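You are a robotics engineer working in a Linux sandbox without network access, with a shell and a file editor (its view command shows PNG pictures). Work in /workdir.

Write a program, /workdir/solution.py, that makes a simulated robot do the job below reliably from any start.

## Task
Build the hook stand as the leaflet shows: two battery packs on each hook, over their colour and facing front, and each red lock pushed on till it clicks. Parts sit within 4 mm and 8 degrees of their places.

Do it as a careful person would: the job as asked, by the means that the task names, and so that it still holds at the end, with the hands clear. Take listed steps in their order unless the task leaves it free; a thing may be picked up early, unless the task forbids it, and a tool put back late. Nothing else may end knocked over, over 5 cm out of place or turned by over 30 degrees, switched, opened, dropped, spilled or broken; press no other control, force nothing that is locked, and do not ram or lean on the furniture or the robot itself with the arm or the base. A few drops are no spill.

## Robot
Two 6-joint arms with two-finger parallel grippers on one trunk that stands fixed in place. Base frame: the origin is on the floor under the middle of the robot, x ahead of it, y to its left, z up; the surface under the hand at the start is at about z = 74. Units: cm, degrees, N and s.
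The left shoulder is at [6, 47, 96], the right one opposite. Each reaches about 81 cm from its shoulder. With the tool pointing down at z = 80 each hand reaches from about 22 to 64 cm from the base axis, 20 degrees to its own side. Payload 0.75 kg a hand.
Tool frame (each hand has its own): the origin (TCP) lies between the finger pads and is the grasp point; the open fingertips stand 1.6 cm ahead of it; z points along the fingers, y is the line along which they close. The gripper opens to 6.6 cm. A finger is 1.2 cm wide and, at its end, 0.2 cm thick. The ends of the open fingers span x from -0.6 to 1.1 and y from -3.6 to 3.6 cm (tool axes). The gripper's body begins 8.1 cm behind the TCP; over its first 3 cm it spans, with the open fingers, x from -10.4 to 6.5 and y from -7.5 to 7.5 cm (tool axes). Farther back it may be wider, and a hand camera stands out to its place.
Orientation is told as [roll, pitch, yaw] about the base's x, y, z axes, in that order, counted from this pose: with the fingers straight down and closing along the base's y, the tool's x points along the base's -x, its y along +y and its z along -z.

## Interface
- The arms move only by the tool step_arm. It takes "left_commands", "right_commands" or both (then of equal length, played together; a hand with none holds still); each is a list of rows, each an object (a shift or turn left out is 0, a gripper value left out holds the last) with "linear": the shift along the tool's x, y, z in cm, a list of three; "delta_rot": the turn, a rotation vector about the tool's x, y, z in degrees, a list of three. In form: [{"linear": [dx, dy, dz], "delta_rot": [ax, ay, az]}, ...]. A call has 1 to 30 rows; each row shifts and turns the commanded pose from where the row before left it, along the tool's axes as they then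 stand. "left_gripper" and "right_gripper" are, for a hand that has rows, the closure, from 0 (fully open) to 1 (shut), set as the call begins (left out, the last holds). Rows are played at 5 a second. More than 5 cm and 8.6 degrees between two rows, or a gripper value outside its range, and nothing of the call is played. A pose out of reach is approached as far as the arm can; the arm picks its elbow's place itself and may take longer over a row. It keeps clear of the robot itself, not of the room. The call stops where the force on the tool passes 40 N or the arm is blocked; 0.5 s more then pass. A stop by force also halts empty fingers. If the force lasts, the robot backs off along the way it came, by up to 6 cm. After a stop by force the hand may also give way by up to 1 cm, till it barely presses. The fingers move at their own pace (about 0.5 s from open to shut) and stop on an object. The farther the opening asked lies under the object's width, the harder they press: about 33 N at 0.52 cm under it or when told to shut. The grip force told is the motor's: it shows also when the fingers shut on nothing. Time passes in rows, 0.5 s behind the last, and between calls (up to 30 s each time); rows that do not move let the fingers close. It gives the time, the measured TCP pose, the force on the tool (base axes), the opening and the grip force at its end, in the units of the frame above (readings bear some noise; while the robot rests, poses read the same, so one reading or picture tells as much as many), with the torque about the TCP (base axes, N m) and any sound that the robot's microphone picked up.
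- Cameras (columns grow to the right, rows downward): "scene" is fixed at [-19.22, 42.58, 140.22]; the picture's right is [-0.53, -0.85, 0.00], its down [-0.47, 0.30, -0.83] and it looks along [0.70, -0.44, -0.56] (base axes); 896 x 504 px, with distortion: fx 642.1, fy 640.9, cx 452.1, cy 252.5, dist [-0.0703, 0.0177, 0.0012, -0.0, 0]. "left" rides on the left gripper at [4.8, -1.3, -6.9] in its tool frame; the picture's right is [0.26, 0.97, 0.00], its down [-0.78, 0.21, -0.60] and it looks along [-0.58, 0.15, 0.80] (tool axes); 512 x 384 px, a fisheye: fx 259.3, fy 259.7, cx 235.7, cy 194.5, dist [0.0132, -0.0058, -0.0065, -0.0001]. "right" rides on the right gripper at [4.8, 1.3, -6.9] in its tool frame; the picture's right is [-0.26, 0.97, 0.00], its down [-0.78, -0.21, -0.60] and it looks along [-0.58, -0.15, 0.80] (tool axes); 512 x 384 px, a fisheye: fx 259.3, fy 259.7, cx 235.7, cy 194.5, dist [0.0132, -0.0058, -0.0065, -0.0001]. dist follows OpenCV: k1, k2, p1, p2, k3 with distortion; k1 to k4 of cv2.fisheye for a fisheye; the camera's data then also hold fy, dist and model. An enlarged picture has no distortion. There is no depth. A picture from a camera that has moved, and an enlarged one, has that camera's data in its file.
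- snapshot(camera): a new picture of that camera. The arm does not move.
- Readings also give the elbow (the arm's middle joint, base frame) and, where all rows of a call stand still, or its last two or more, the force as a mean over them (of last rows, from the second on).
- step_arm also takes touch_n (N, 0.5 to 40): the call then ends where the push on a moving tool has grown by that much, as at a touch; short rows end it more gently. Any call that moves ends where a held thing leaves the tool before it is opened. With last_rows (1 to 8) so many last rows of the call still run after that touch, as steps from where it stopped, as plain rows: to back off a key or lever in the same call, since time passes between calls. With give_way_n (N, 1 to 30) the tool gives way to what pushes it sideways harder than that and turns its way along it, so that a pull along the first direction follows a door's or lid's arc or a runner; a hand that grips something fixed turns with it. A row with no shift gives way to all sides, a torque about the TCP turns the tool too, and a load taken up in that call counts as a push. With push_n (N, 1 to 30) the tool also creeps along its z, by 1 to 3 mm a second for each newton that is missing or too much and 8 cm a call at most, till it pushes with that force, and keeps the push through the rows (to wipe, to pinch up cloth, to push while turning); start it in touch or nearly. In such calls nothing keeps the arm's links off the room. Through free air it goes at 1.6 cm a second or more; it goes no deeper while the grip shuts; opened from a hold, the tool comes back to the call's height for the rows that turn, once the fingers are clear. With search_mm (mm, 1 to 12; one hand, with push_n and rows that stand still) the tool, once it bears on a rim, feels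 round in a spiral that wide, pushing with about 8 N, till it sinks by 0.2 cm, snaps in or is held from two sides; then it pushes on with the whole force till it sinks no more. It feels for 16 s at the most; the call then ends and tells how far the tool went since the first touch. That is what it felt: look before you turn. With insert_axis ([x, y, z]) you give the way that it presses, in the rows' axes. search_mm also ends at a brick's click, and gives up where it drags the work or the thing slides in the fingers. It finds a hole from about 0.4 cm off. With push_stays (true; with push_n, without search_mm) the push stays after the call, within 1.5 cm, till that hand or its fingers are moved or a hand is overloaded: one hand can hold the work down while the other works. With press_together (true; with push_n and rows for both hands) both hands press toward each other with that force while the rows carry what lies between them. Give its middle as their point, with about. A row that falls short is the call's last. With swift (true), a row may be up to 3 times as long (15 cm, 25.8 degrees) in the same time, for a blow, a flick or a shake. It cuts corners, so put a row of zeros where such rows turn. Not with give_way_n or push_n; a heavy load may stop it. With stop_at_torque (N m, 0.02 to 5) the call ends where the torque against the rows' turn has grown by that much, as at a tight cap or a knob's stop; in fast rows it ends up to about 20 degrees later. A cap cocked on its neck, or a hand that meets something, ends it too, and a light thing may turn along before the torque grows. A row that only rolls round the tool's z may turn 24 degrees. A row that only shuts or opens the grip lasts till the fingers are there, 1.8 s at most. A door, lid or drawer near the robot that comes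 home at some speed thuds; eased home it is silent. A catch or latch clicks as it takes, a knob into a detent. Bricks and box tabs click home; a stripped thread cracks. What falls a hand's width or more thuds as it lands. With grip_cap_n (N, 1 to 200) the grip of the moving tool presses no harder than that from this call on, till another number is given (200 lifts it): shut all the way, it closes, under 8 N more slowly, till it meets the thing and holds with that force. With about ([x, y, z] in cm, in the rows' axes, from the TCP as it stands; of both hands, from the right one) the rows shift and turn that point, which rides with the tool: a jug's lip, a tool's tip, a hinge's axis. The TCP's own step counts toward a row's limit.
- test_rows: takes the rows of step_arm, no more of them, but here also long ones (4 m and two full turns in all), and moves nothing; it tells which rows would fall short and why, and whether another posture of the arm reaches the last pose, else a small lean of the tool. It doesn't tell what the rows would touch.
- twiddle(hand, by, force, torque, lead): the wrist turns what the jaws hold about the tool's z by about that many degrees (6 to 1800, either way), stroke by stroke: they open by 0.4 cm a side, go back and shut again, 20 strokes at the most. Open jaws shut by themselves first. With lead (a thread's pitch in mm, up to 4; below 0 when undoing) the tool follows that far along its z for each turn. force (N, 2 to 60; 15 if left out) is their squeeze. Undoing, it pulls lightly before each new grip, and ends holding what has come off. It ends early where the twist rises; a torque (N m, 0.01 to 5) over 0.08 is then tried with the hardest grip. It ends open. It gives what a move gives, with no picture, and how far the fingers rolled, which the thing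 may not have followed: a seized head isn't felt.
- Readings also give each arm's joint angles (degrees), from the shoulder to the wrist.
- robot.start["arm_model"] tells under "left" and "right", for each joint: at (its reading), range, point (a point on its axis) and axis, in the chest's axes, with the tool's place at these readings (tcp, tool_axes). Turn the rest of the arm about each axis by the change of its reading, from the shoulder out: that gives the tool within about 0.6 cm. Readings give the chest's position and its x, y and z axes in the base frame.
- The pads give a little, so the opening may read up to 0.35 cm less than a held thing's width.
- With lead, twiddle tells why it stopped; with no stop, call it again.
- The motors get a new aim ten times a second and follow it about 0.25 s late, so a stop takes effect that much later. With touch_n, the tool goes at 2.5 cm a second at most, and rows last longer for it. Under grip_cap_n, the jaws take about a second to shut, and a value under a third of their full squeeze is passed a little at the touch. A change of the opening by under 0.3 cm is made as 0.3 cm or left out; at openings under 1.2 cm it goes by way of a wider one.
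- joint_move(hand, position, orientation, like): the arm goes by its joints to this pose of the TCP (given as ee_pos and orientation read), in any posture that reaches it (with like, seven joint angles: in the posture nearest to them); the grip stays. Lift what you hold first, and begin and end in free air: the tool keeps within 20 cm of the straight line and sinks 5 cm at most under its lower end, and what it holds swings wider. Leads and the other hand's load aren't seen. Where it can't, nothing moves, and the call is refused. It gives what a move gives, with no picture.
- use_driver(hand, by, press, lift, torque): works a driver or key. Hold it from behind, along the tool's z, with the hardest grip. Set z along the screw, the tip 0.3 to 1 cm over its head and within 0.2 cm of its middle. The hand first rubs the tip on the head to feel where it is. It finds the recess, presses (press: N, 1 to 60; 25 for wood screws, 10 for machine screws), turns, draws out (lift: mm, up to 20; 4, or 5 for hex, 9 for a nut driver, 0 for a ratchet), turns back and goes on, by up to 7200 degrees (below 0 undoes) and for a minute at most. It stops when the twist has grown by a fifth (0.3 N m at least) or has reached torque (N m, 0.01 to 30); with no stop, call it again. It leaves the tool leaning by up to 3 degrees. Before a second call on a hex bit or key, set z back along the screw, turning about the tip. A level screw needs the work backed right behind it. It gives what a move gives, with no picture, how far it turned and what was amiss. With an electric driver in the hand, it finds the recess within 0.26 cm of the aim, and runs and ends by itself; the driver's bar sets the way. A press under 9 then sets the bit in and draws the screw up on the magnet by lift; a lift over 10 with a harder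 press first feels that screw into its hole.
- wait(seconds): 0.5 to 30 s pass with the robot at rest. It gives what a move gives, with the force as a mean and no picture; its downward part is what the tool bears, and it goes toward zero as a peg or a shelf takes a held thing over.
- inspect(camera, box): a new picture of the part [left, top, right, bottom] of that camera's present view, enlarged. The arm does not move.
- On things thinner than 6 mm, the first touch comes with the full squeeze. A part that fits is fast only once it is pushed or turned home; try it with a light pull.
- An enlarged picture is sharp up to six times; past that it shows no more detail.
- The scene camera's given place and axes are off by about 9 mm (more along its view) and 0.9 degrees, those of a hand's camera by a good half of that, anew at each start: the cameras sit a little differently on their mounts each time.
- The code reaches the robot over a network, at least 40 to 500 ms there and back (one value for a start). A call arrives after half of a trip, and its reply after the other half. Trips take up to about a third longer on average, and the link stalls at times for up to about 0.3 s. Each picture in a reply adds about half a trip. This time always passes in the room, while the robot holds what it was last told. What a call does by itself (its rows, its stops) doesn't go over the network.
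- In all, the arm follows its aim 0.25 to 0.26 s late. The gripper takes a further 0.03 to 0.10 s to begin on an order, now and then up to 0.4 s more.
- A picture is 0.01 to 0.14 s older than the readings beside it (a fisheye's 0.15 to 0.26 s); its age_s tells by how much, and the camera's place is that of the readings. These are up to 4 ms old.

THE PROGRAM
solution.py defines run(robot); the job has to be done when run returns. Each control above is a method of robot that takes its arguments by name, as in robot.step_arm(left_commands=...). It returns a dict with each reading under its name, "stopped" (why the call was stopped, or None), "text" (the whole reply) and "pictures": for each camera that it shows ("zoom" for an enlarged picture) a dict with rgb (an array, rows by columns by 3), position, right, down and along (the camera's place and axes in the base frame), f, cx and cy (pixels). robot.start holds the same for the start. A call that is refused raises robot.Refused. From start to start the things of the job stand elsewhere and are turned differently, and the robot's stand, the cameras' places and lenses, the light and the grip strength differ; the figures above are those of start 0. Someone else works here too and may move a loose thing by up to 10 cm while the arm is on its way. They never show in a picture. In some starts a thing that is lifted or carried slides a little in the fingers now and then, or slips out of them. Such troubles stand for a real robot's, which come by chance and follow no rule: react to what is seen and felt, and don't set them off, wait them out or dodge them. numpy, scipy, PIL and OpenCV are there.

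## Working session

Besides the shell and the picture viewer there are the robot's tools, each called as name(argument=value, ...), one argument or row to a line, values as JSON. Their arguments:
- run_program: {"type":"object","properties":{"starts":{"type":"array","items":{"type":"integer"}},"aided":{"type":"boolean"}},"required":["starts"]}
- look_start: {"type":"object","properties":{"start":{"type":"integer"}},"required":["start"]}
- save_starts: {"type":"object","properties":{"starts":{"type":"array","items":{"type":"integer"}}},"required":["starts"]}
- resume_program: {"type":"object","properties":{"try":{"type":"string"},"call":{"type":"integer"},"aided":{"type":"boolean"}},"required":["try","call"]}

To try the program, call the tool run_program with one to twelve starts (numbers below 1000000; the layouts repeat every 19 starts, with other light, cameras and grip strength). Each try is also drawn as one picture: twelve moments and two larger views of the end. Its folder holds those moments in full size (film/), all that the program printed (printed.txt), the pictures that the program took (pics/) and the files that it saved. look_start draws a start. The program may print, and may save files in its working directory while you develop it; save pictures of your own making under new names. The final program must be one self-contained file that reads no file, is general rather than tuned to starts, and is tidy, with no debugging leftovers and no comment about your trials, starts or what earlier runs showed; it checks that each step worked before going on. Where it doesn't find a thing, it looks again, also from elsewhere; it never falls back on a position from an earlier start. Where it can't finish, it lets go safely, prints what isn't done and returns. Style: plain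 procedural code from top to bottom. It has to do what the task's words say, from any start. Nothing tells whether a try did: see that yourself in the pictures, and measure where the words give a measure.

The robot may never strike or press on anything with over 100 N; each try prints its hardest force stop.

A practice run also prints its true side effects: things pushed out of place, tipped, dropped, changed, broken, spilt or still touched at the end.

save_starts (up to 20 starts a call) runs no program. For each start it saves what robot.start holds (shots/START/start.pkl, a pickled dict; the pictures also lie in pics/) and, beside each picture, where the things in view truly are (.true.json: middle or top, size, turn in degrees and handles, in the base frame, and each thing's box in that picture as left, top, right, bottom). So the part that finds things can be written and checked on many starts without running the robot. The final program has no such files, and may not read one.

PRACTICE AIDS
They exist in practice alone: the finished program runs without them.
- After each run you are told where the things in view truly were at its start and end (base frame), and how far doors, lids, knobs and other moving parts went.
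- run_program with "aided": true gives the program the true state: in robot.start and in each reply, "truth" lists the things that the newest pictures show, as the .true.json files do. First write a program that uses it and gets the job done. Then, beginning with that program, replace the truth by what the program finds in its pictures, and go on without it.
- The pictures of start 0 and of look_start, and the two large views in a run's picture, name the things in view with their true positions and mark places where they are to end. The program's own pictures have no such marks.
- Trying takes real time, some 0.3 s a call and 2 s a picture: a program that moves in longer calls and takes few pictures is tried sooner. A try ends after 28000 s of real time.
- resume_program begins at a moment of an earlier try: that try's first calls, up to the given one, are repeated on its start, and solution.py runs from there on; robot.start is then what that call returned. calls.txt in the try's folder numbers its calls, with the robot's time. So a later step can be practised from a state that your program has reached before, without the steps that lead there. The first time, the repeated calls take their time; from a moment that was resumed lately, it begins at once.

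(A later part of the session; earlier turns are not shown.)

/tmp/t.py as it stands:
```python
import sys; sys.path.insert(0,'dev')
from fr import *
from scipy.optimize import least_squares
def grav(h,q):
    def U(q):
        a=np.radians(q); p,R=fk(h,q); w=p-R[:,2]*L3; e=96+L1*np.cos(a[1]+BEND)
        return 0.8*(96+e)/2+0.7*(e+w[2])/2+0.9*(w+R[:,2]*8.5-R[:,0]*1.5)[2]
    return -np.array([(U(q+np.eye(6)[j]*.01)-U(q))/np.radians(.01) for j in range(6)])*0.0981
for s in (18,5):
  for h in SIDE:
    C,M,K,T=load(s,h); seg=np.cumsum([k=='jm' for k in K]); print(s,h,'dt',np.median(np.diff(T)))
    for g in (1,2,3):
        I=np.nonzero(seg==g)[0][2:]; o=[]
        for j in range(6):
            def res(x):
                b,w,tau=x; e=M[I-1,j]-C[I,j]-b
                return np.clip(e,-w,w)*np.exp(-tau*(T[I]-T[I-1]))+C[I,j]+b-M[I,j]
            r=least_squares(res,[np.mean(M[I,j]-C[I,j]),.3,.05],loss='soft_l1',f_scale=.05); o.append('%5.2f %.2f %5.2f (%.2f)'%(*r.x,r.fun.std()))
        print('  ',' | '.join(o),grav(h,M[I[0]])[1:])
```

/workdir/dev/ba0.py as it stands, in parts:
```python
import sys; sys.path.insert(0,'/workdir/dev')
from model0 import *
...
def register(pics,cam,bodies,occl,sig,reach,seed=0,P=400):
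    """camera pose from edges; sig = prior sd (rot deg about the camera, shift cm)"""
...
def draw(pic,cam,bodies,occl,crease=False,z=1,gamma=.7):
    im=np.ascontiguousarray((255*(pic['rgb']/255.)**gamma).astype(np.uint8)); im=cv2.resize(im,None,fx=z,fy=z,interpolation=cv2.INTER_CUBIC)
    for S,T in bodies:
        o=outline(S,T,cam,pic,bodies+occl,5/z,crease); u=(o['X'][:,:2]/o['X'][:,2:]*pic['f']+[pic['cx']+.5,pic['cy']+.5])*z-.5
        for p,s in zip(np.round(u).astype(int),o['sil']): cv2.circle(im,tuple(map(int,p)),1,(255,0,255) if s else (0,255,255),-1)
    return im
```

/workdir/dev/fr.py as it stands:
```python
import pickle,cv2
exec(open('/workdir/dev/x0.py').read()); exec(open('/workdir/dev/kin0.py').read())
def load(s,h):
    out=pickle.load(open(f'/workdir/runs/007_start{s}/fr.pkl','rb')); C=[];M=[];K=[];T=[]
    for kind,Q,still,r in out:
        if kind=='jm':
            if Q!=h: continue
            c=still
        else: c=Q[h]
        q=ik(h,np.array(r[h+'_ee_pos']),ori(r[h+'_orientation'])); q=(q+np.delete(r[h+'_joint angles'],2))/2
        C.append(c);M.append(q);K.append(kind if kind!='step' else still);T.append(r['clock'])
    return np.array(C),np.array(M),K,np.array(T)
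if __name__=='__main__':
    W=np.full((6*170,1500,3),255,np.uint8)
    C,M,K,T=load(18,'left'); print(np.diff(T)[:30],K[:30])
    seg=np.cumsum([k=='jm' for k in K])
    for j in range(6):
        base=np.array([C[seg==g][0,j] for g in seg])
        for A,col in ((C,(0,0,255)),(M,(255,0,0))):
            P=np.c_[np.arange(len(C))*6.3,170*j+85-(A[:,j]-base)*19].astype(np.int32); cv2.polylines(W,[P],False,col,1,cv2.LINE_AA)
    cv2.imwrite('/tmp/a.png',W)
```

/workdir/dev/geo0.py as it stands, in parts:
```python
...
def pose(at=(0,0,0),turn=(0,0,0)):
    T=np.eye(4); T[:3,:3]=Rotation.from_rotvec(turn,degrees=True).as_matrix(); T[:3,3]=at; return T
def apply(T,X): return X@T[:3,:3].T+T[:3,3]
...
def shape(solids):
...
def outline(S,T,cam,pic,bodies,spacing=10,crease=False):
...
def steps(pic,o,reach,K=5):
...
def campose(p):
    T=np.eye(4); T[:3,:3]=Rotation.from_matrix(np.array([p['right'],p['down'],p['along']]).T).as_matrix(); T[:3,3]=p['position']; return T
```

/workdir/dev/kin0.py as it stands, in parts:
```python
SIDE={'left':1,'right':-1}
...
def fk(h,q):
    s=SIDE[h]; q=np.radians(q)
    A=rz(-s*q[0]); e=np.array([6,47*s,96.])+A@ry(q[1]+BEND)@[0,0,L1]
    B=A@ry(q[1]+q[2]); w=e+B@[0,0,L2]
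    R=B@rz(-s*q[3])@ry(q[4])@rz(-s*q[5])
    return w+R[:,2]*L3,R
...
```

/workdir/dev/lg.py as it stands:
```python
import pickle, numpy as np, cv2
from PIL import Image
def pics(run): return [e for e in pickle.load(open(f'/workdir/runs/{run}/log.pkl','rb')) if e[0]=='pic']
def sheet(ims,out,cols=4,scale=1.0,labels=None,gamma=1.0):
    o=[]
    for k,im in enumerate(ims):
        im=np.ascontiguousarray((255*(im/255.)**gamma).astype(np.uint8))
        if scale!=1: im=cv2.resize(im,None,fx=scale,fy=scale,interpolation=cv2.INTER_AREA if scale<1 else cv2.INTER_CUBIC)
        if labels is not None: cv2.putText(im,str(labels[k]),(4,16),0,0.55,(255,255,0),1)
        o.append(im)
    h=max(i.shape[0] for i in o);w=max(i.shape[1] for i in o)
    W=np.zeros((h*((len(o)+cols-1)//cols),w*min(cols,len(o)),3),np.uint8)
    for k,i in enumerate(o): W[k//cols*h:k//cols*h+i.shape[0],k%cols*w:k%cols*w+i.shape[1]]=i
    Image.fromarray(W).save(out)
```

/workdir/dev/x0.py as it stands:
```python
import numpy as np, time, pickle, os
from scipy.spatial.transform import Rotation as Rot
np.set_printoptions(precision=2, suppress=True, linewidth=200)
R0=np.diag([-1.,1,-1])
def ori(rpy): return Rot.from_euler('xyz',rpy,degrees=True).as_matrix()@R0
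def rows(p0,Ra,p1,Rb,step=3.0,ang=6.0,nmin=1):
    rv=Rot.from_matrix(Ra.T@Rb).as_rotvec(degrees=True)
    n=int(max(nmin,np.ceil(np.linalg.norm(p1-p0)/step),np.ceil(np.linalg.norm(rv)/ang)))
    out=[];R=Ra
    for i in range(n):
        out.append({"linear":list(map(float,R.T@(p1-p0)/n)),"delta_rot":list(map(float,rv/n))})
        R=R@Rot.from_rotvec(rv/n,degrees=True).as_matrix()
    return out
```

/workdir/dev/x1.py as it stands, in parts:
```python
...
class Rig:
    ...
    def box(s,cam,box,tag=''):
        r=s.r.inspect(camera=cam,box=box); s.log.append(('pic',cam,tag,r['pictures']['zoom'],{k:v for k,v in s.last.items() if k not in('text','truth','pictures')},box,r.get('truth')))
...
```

View /tmp/b.png

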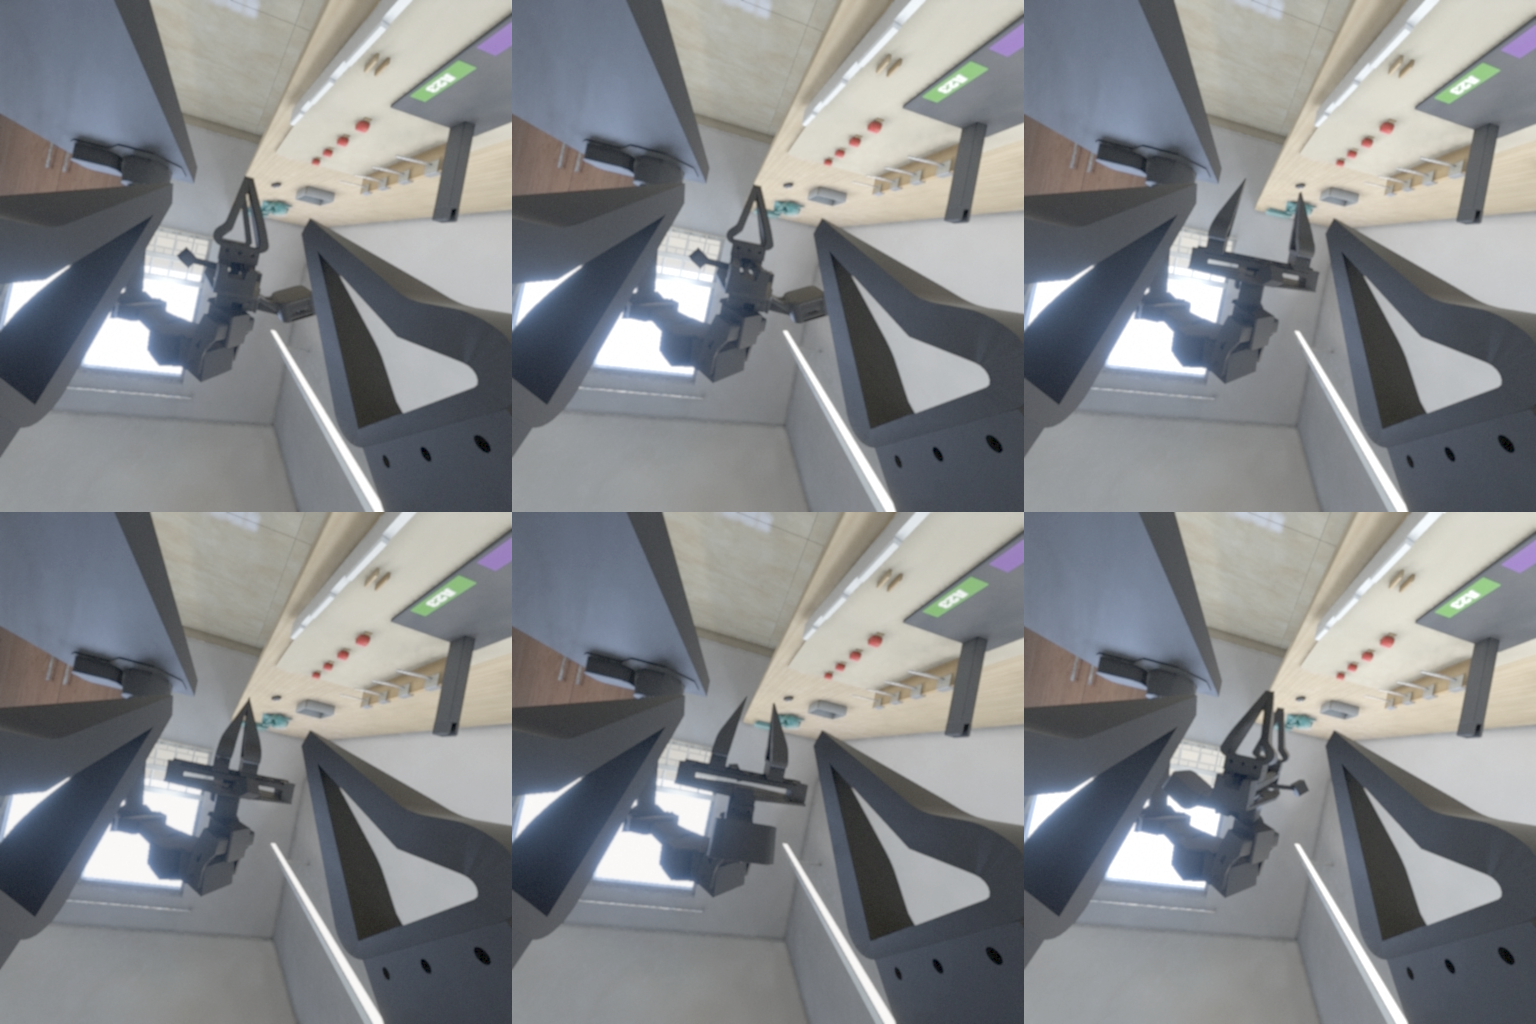

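```bash
cd /workdir; cat > /tmp/t2.py <<'E'
exec(open('/tmp/t.py').read().split('for s in (18,5)')[0])
D=[]
for s in (18,5):
  for h in SIDE:
    C,M,K,T=load(s,h)
    for i in range(2,len(C)):
        if K[i]=='jm' or K[i-1]=='jm': continue
        D.append((s,h,C[i],C[i-1],M[i],M[i-1],T[i]-T[i-1],grav(h,M[i]),K[i]))
C,C0,M,M0,dt,G=[np.array([d[k] for d in D]) for k in range(2,8)]
def pred(x):
    x=x.reshape(5,6); b=x[0]*G; w=x[1]+x[2]*np.abs(G); e=M0-C-b
    ex=e-np.clip(e,-w,w)
    return C+b+np.clip(e,-w,w)*np.exp(-x[3]*dt[:,None])+x[4]*ex
x0=np.r_[0,.16,.15,.7,.3,0, .28,.3,.45,.1,.1,.3, np.zeros(6),np.full(6,.03),np.zeros(6)]
r=least_squares(lambda x:np.r_[(pred(x)-M).ravel(),(x-x0)*.1],x0,loss='soft_l1',f_scale=.1); print(r.x.reshape(5,6).round(3))
P=pred(r.x); E=P-M; print('joint',E.std(0)); print(np.corrcoef(E.T))
X=np.array([np.r_[fk(d[1],p)[0]-fk(d[1],m)[0],Rot.from_matrix(fk(d[1],p)[1]@fk(d[1],m)[1].T).as_rotvec(degrees=True)] for d,p,m in zip(D,P,M)])
np.set_printoptions(precision=3)
print('tcp',X.std(0))
for k in (1,2,4,'wait'): I=[i for i,d in enumerate(D) if d[8]==k]; print(k,X[I].std(0),E[I].std(0))
print('autocorr',[round(np.corrcoef(E[1:,j],E[:-1,j])[0,1],2) for j in range(6)])
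I=[i for i,d in enumerate(D) if d[8]=='wait']; print('wait move',(M-M0)[I].std(0))
E
python /tmp/t2.py
```

```text
[[ 0.    0.16  0.15  0.64  0.28  3.49]
 [ 0.32  0.19 -0.08  0.05  0.    0.22]
 [-0.    0.07  0.14  0.04  0.01 -0.87]
 [ 0.03  0.03  0.1  -0.36 -1.11  0.06]
 [-0.08  0.05  0.05  0.03  0.09  0.12]]
joint [0.09 0.08 0.14 0.19 0.17 0.21]
[[ 1.    0.08 -0.04 -0.39  0.09  0.36]
 [ 0.08  1.   -0.41  0.04  0.29  0.02]
 [-0.04 -0.41  1.   -0.16 -0.51  0.17]
 [-0.39  0.04 -0.16  1.    0.1  -0.62]
 [ 0.09  0.29 -0.51  0.1   1.   -0.1 ]
 [ 0.36  0.02  0.17 -0.62 -0.1   1.  ]]
tcp [0.055 0.069 0.088 0.159 0.156 0.146]
1 [0.057 0.066 0.094 0.174 0.163 0.146] [0.085 0.079 0.138 0.214 0.174 0.213]
2 [0.054 0.075 0.093 0.156 0.153 0.165] [0.082 0.092 0.15  0.181 0.169 0.211]
4 [0.058 0.071 0.088 0.158 0.163 0.144] [0.095 0.079 0.143 0.199 0.176 0.215]
wait [0.033 0.041 0.055 0.126 0.096 0.104] [0.039 0.065 0.085 0.102 0.121 0.121]
autocorr [np.float64(0.28), np.float64(0.32), np.float64(0.19), np.float64(0.02), np.float64(0.1), np.float64(0.0)]
wait move [0.03  0.039 0.069 0.04  0.049 0.048]
```

View /tmp/a.png

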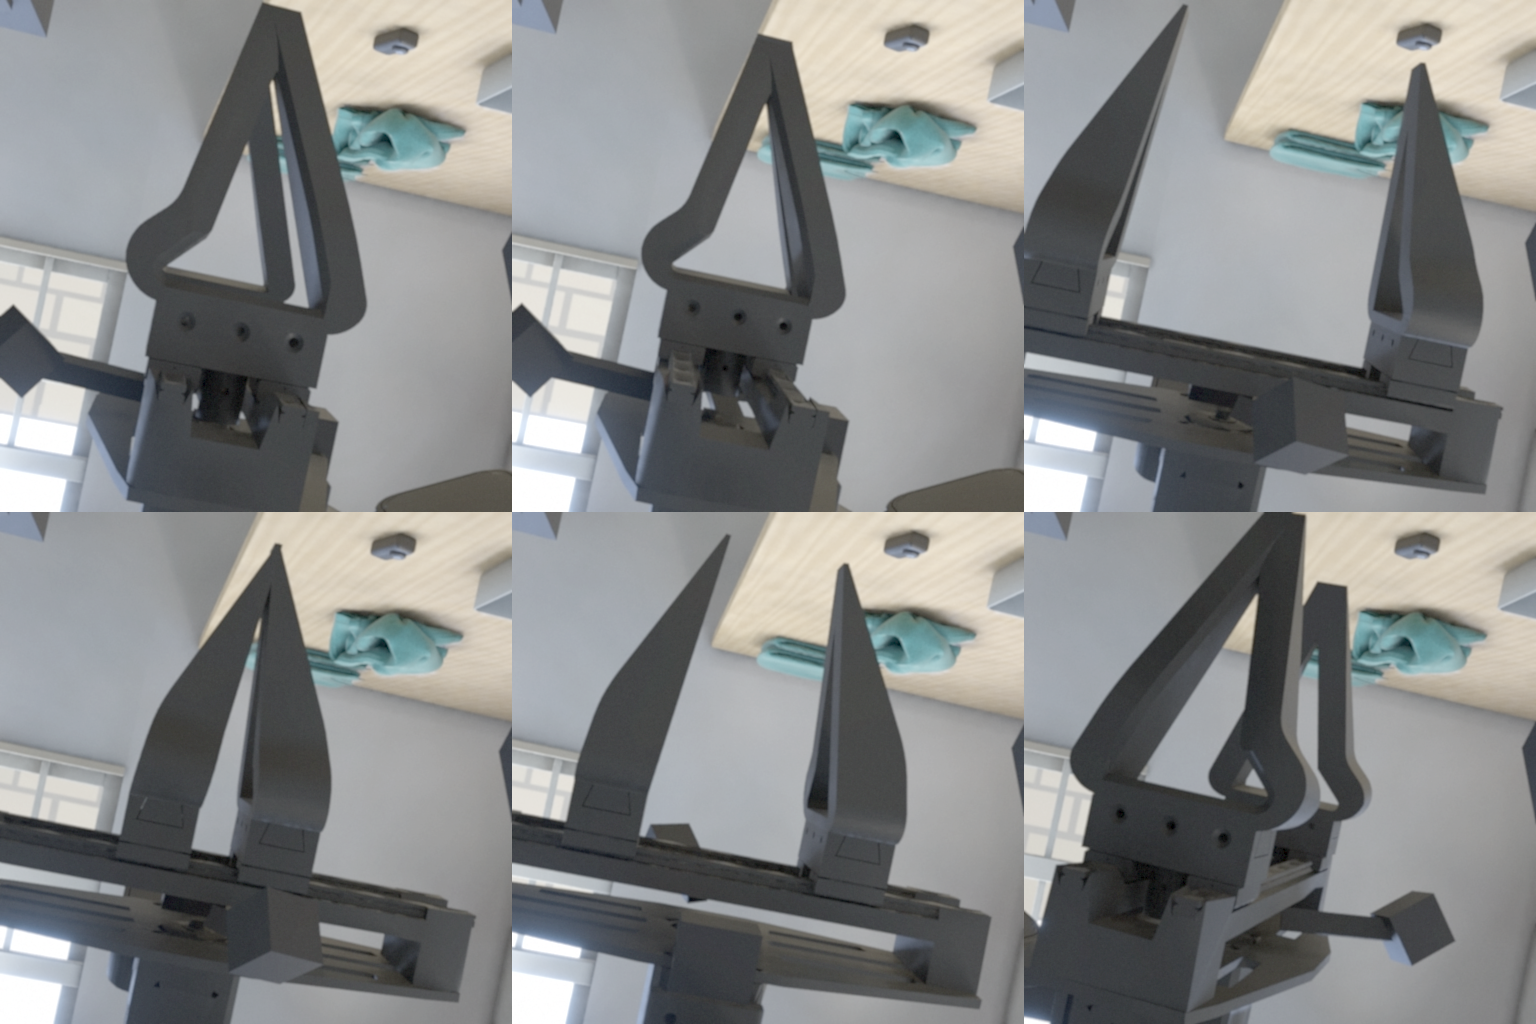

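```bash
cd /workdir
cd dev; python -c "
from lg import *
P=[e for e in pics('005_start0') if e[2]=='finger']; sheet([e[3]['rgb'] for e in P[:4]],'/tmp/a.png',2,1.2,gamma=.55); print([(e[4][e[1]+'_gripper_width'],e[3]['f'],e[3]['cx'],e[3]['cy']) for e in P])"
```

```text
[(6.6, 234.8, 245.9, 161.3), (4.0, 234.8, 245.9, 161.3), (1.7, 234.8, 245.9, 161.3), (0.0, 234.8, 245.9, 161.3), (6.6, 234.8, 245.9, 161.3), (4.0, 234.8, 245.9, 161.3), (1.7, 234.8, 245.9, 161.3), (0.0, 234.8, 245.9, 161.3)]
```

View /tmp/a.png

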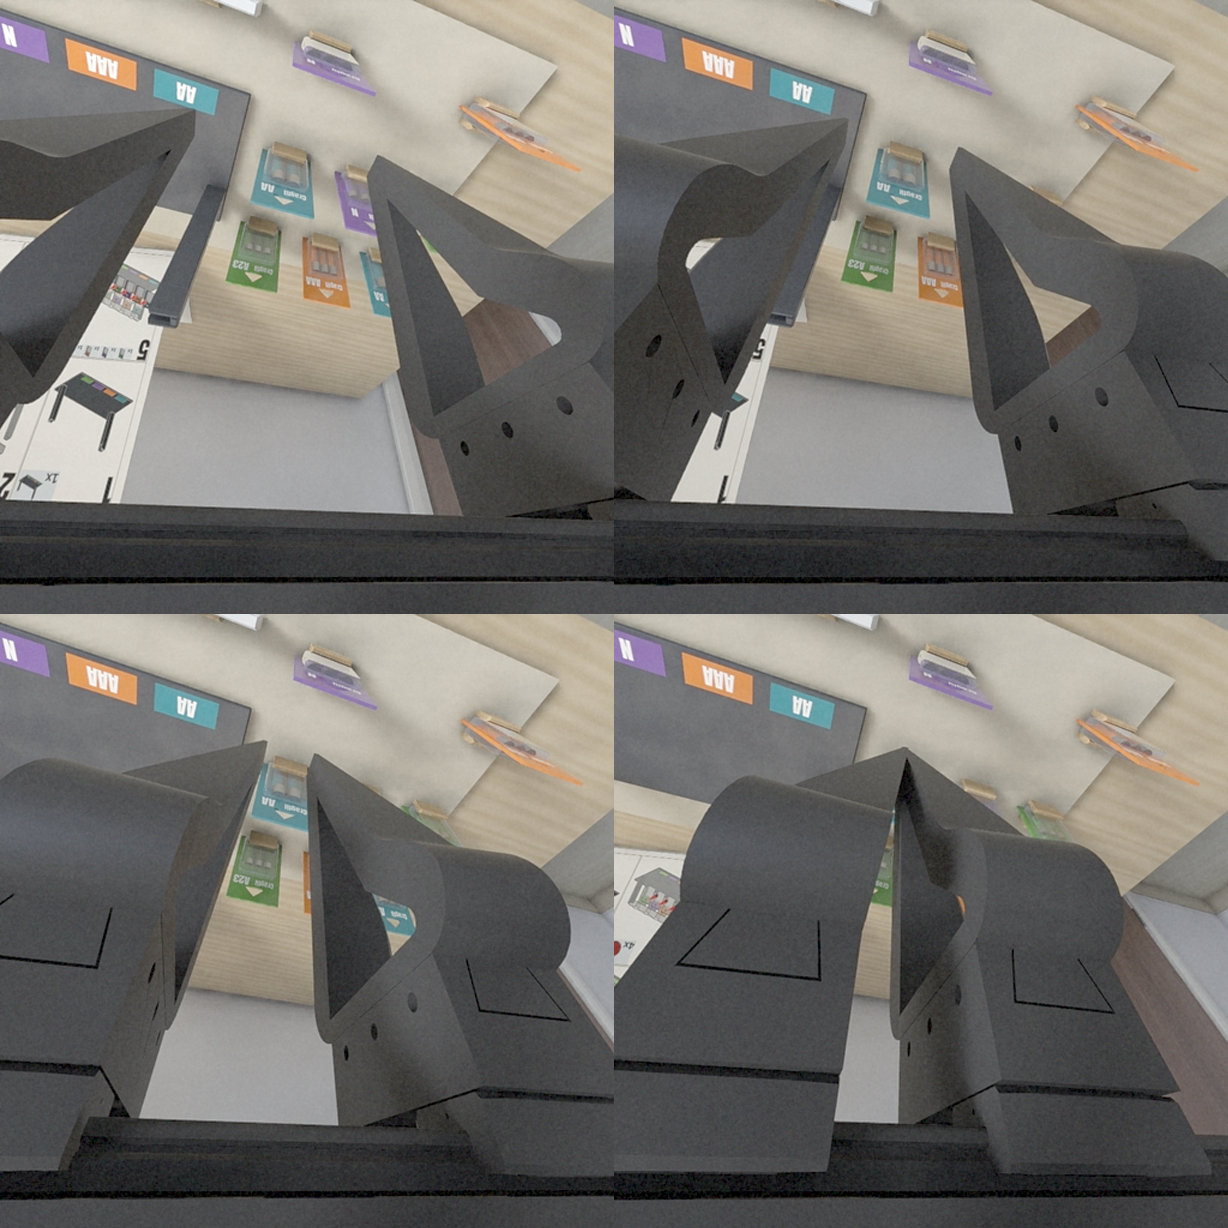

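```bash
cd /workdir; cat > dev/fing.py <<'E'
import sys; sys.path.insert(0,'/workdir/dev')
from ba0 import *
from scipy.optimize import least_squares
np.set_printoptions(precision=2,suppress=True,linewidth=200)
def toolT(r,h): T=np.eye(4); T[:3,:3]=ori(r[h+'_orientation']); T[:3,3]=r[h+'_ee_pos']; return T
names='a0 a1 t0 t1 b0 b1 c0 c1'.split(); x=np.array([-.2,.8,0,.22,-2.1,1.9,.4,2.3])
def wedge(x,w,s): return np.vstack([box(x[:2],x[2:4],(1.6,)),box(x[4:6],x[6:8],(-3.2,))])*[1,s,1]+[0,s*w/2,0]
def rest(w,s): return np.vstack([box((-2.2,2.2),(.3,2.4),(-3.0,)),box((-3,3.2),(.4,2.9),(-3.8,-5.8)),box((-2.6,2.6),(.5,2.9),(-8.1,))])*[1,s,1]+[0,s*w/2,0]
V=[]
for run in ('005_start0','005_start7','005_start11','005_start15','007_start18','007_start5'):
    for e in pics(run):
        p=e[3]; p['cx']-=.25; p['cy']-=.25
        if run<'007' and e[2]=='finger' or e[2]=='own':
            if e[4][e[1]+'_gripper_width']>1: V.append(dict(pic=p,g=run+e[1],cam=inv(toolT(e[4],e[1]))@campose(p),w=e[4][e[1]+'_gripper_width'],own=True))
        elif e[2]=='finger': V.append(dict(pic=p,g=len(V),cam=inv(toolT(e[4],'right'))@campose(p),w=e[4]['right_gripper_width'],own=False))
def bodies(v): return [(shape([('black',wedge(x,v['w'],s)) for s in (1,-1)]),np.eye(4))],[(shape([('black',rest(v['w'],s)) for s in (1,-1)]),np.eye(4))]
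G=list(dict.fromkeys(v['g'] for v in V)); E=np.zeros((len(G),6))
for v in V:
    if not v['own']:
        b,o=bodies(v)
        # turn about the fingers rather than about the camera
        for sig,reach in (([2,2,2,.8,.8,.8],90),([.5]*3+[.3]*3,25)): v['cam'],q=register([v['pic']],v['cam'],b,o,np.array(sig),reach,P=600)
for reach,s in [(40,10)]*3+[(20,5)]*3+[(10,2)]*3+[(6,1)]*4:
    n=8+6*len(G); A=np.zeros((n,n)); B=np.zeros(n); used=0;tot=0
    for v in V:
        k=G.index(v['g']); cam=v['cam']@pose(E[k,3:],E[k,:3]); b,oc=bodies(v); S=b[0][0]; pic=v['pic']
        o=outline(S,np.eye(4),cam,pic,b+oc,8)
        if not len(o['X']): continue
        u,nn,d,w=steps(pic,o,reach); X=o['X']; g=o['N']*(pic['f']/X[:,2]/np.linalg.norm(o['N'][:,:2],axis=1))[:,None]
        l=w*np.exp(-.5*(d/s)**2); t=l.sum(1)+.1; wt=l.sum(1)/t/s**2; r=(l*d).sum(1)/(l.sum(1)+1e-9)
        J=np.zeros((len(X),n)); J[:,8+6*k:14+6*k]=-np.c_[np.cross(X,g)*np.pi/180,g]
        for j in range(8):
            dV=np.vstack([wedge(x+np.eye(8)[j],v['w'],q)-wedge(x,v['w'],q) for q in (1,-1)]); ij=S['ij'][o['e']]
            J[:,j]=(((dV[ij[:,0]]*(1-o['t'])[:,None]+dV[ij[:,1]]*o['t'][:,None])@cam[:3,:3])*g).sum(1)
        A+=J.T@(J*wt[:,None]); B+=J.T@(wt*r); v['q']=(l.sum(1)/t).mean(); v['rms']=np.sqrt((wt*r*r).sum()/wt.sum())
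    pr=np.r_[np.full(8,.3),np.ravel([[.4]*3+[.25]*3 if isinstance(g,str) else [3]*3+[2]*3 for g in G])]
    dx=np.linalg.solve(A+np.diag(pr**-2),B-np.r_[np.zeros(8),E.ravel()]/pr**2); x=x+dx[:8]; E+=dx[8:].reshape(-1,6)
print(dict(zip(names,x.round(3)))); print([(round(v['q'],2),round(v['rms'],1)) for v in V])
for g,e in zip(G,E):
    if isinstance(g,str): print(g,e)
ims=[]
for v in [V[0],V[1],V[5]]+[v for v in V if not v['own']][:6]:
    k=G.index(v['g']); b,oc=bodies(v); ims.append(draw(v['pic'],v['cam']@pose(E[k,3:],E[k,:3]),b+oc,[],gamma=.55))
sheet(ims,'/tmp/a.png',3,.9)
pickle.dump((x,[(v['pic'],v['cam']@pose(E[G.index(v['g']),3:],E[G.index(v['g']),:3]),v['w'],v['own']) for v in V]),open('/tmp/fing.pkl','wb'))
E
python dev/fing.py
```

```text
{'a0': np.float64(-0.026), 'a1': np.float64(0.977), 't0': np.float64(-0.007), 't1': np.float64(0.123), 'b0': np.float64(-1.777), 'b1': np.float64(1.934), 'c0': np.float64(0.487), 'c1': np.float64(2.278)}
[(np.float64(0.85), np.float64(0.4)), (np.float64(0.83), np.float64(0.5)), (np.float64(0.89), np.float64(0.2)), (np.float64(0.87), np.float64(0.3)), (np.float64(0.84), np.float64(0.4)), (np.float64(0.9), np.float64(0.3)), (np.float64(0.86), np.float64(0.3)), (np.float64(0.88), np.float64(0.3)), (np.float64(0.89), np.float64(0.4)), (np.float64(0.87), np.float64(0.2)), (np.float64(0.87), np.float64(0.4)), (np.float64(0.88), np.float64(0.7)), (np.float64(0.87), np.float64(0.5)), (np.float64(0.78), np.float64(0.6)), (np.float64(0.9), np.float64(0.3)), (np.float64(0.9), np.float64(0.2)), (np.float64(0.85), np.float64(0.2)), (np.float64(0.9), np.float64(0.2)), (np.float64(0.88), np.float64(0.3)), (np.float64(0.81), np.float64(0.4)), (np.float64(0.9), np.float64(0.4)), (np.float64(0.89), np.float64(0.2)), (np.float64(0.88), np.float64(0.1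)), (np.float64(0.9), np.float64(0.2)), (np.float64(0.9), np.float64(0.1)), (np.float64(0.9), np.float64(0.2)), (np.float64(0.9), np.float64(0.1)), (np.float64(0.87), np.float64(0.3)), (np.float64(0.81), np.float64(0.3)), (np.float64(0.86), np.float64(0.7)), (np.float64(0.9), np.float64(0.2)), (np.float64(0.85), np.float64(0.5)), (np.float64(0.88), np.float64(0.3)), (np.float64(0.67), np.float64(0.3)), (np.float64(0.88), np.float64(0.2)), (np.float64(0.89), np.float64(0.5)), (np.float64(0.87), np.float64(0.3)), (np.float64(0.89), np.float64(0.2)), (np.float64(0.81), np.float64(0.4)), (np.float64(0.75), np.float64(0.6)), (np.float64(0.87), np.float64(0.3)), (np.float64(0.88), np.float64(0.3)), (np.float64(0.67), np.float64(0.7)), (np.float64(0.66), np.float64(0.6))]
005_start0left [-0.11  0.39 -0.15  0.34  0.27 -0.8 ]
005_start0right [ 0.05 -0.14 -0.01 -0.19 -0.26  0.24]
005_start7left [ 0.24 -0.17 -0.32 -0.05  0.4   0.59]
005_start7right [-0.02 -0.12 -0.18  0.21 -0.17  0.44]
005_start11left [ 0.12  0.33 -0.51 -0.37  0.56 -0.29]
005_start11right [ 0.16 -0.37  0.17 -0.26  0.15  0.21]
005_start15left [ 0.05  0.32  0.47 -0.57  0.24 -0.05]
005_start15right [-0.29 -0.24  0.19 -0.16  0.05  0.56]
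007_start18right [-0.19 -0.5  -0.08 -0.07 -0.52 -1.37]
007_start5right [-0.28 -0.47  0.29 -0.47 -0.01 -0.1 ]
```

View /tmp/a.png

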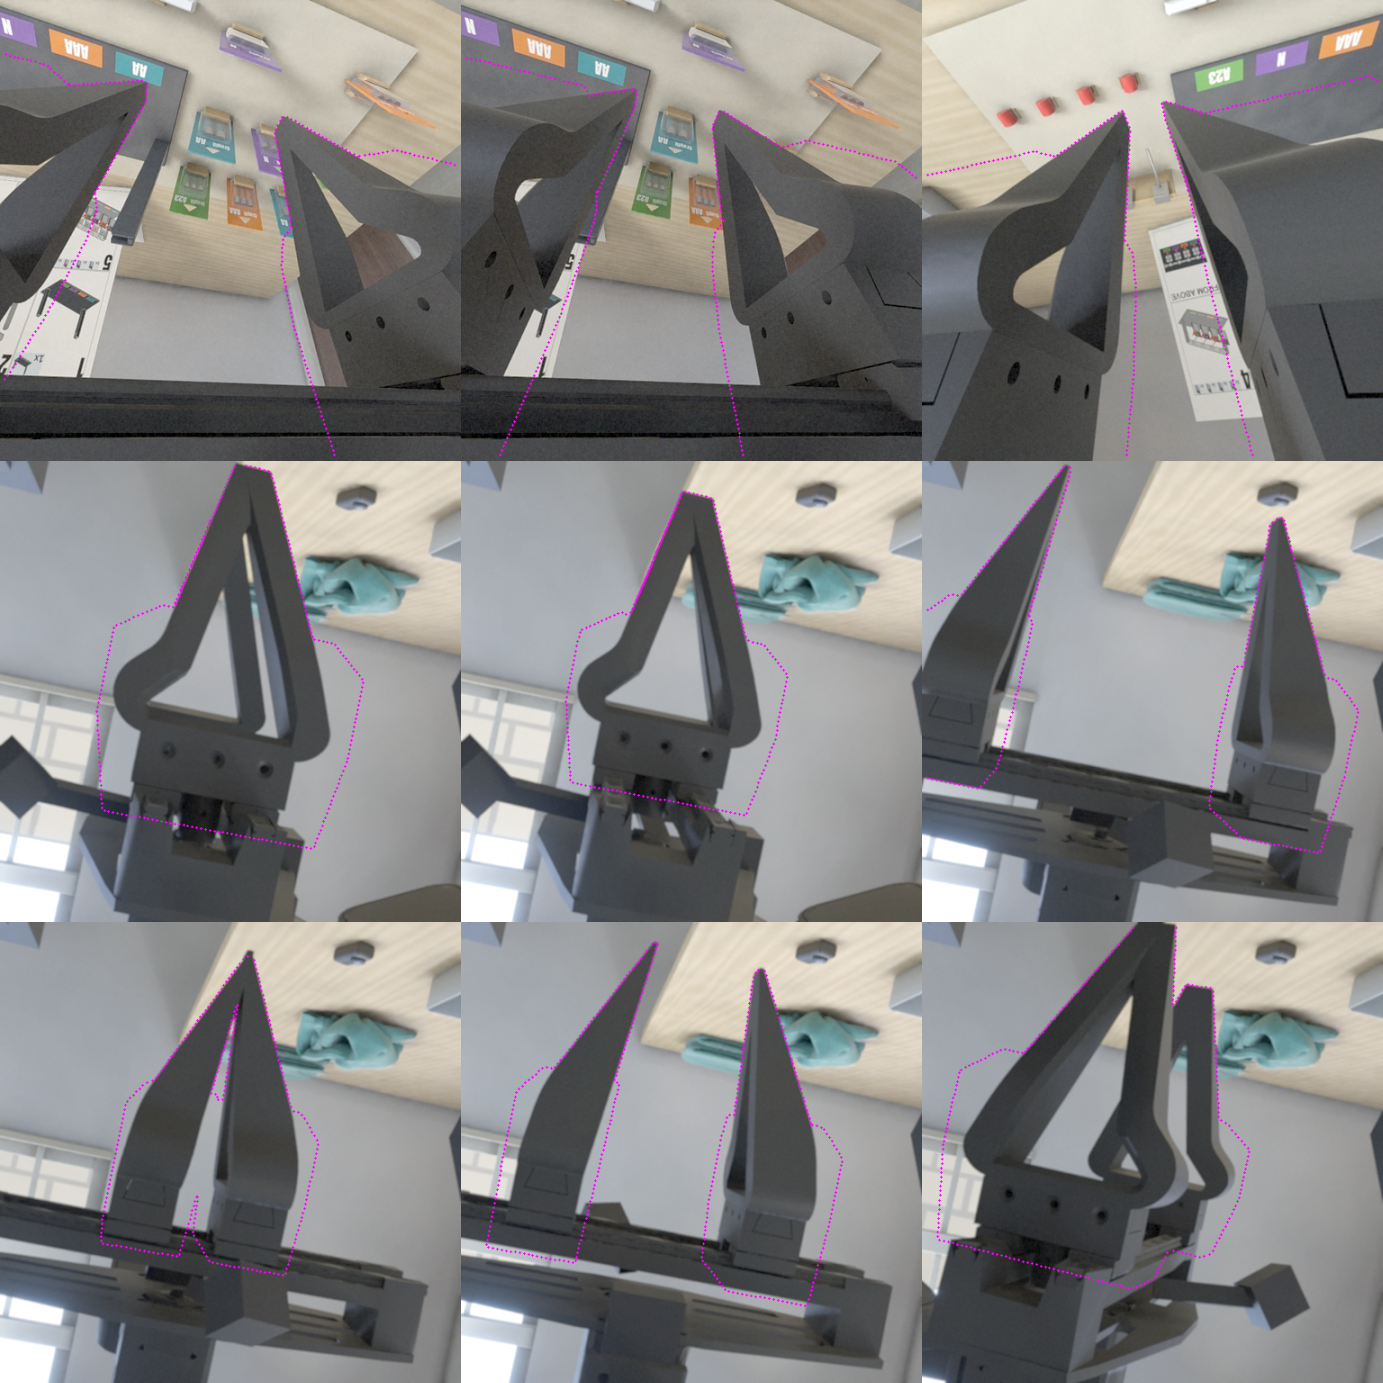

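```bash
cd /workdir; cat > /tmp/t.py <<'E'
import sys; sys.path.insert(0,'/workdir/dev')
from ba0 import *
x,V=pickle.load(open('/tmp/fing.pkl','rb')); O=[v for v in V if not v[3]][:6]; W=[e[3] for e in pics('007_start18') if e[2]=='grip']
ims=[]
for k,ax in ((1,0),(3,1),(4,1)):
    pic,cam=W[k],O[k][1]; S=22; a,b=np.meshgrid(np.arange(-12,12,1/S),np.arange(3,-27,-1/S)); X=np.zeros(a.shape+(3,)); X[...,ax]=a; X[...,2]=b; X[...,0]+=.12
    Y=apply(inv(cam),X); u=(Y[...,:2]/Y[...,2:]*pic['f']+[pic['cx'],pic['cy']]).astype(np.float32)
    im=cv2.remap((255*(pic['rgb']/255.)**.5).astype(np.uint8),u[...,0],u[...,1],cv2.INTER_CUBIC); print(cam[:3,3])
    for i in range(-12,12,2):
        for j in range(2,-27,-2): cv2.circle(im,((i+12)*S,(3-j)*S),2,(255,0,0) if i%10==0 or j%10==0 else (255,255,0),-1)
    ims.append(im)
sheet(ims,'/tmp/a.png',3)
E
python /tmp/t.py
```

```text
[ 2.43 24.62 -5.67]
[25.29 -3.4  -3.99]
[-23.37   2.21  -4.36]
```

View /tmp/a.png

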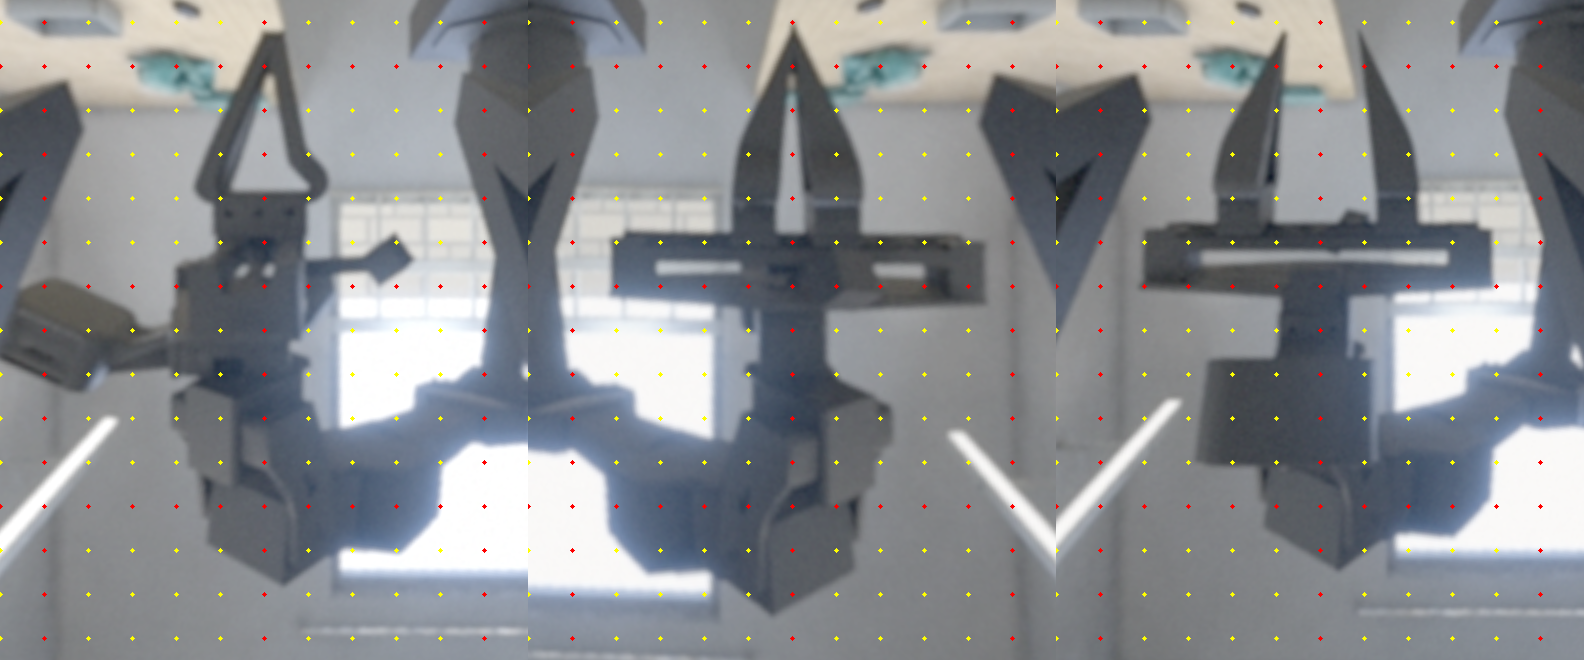

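```bash
cd /workdir
ls -l --time-style=full-iso runs/007_start18/ runs/007_start5 | cut -c24- | head -30; cd dev; python -c "
from lg import *
P=pics('006_start17'); sheet([P[i][3]['rgb'] for i in (7,15,20,10,19,3,39,34,24)],'/tmp/a.png',3,.9,gamma=.7)"
```

```text
t     5291 1970-01-01 00:00:00.000000000 +0000 calls.txt
t     4096 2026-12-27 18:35:05.408921840 +0000 film
t  1247788 1970-01-01 00:00:00.000000000 +0000 film.png
t   523643 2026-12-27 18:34:24.888920131 +0000 fr.pkl
t 14178306 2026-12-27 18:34:54.232921369 +0000 log.pkl
t     4096 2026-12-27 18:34:54.217344211 +0000 pics
t     1202 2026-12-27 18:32:23.977623652 +0000 printed.txt
t     6332 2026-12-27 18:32:22.255744220 +0000 solution.py



t     5298 1970-01-01 00:00:00.000000000 +0000 calls.txt
t     4096 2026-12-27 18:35:21.500922519 +0000 film
t  1331080 1970-01-01 00:00:00.000000000 +0000 film.png
t   523932 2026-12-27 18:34:38.592920709 +0000 fr.pkl
t 14178306 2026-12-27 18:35:09.548922015 +0000 log.pkl
t     4096 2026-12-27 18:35:09.534735867 +0000 pics
t     1202 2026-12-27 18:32:24.246050774 +0000 printed.txt
t     6332 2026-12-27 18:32:22.444471165 +0000 solution.py
```

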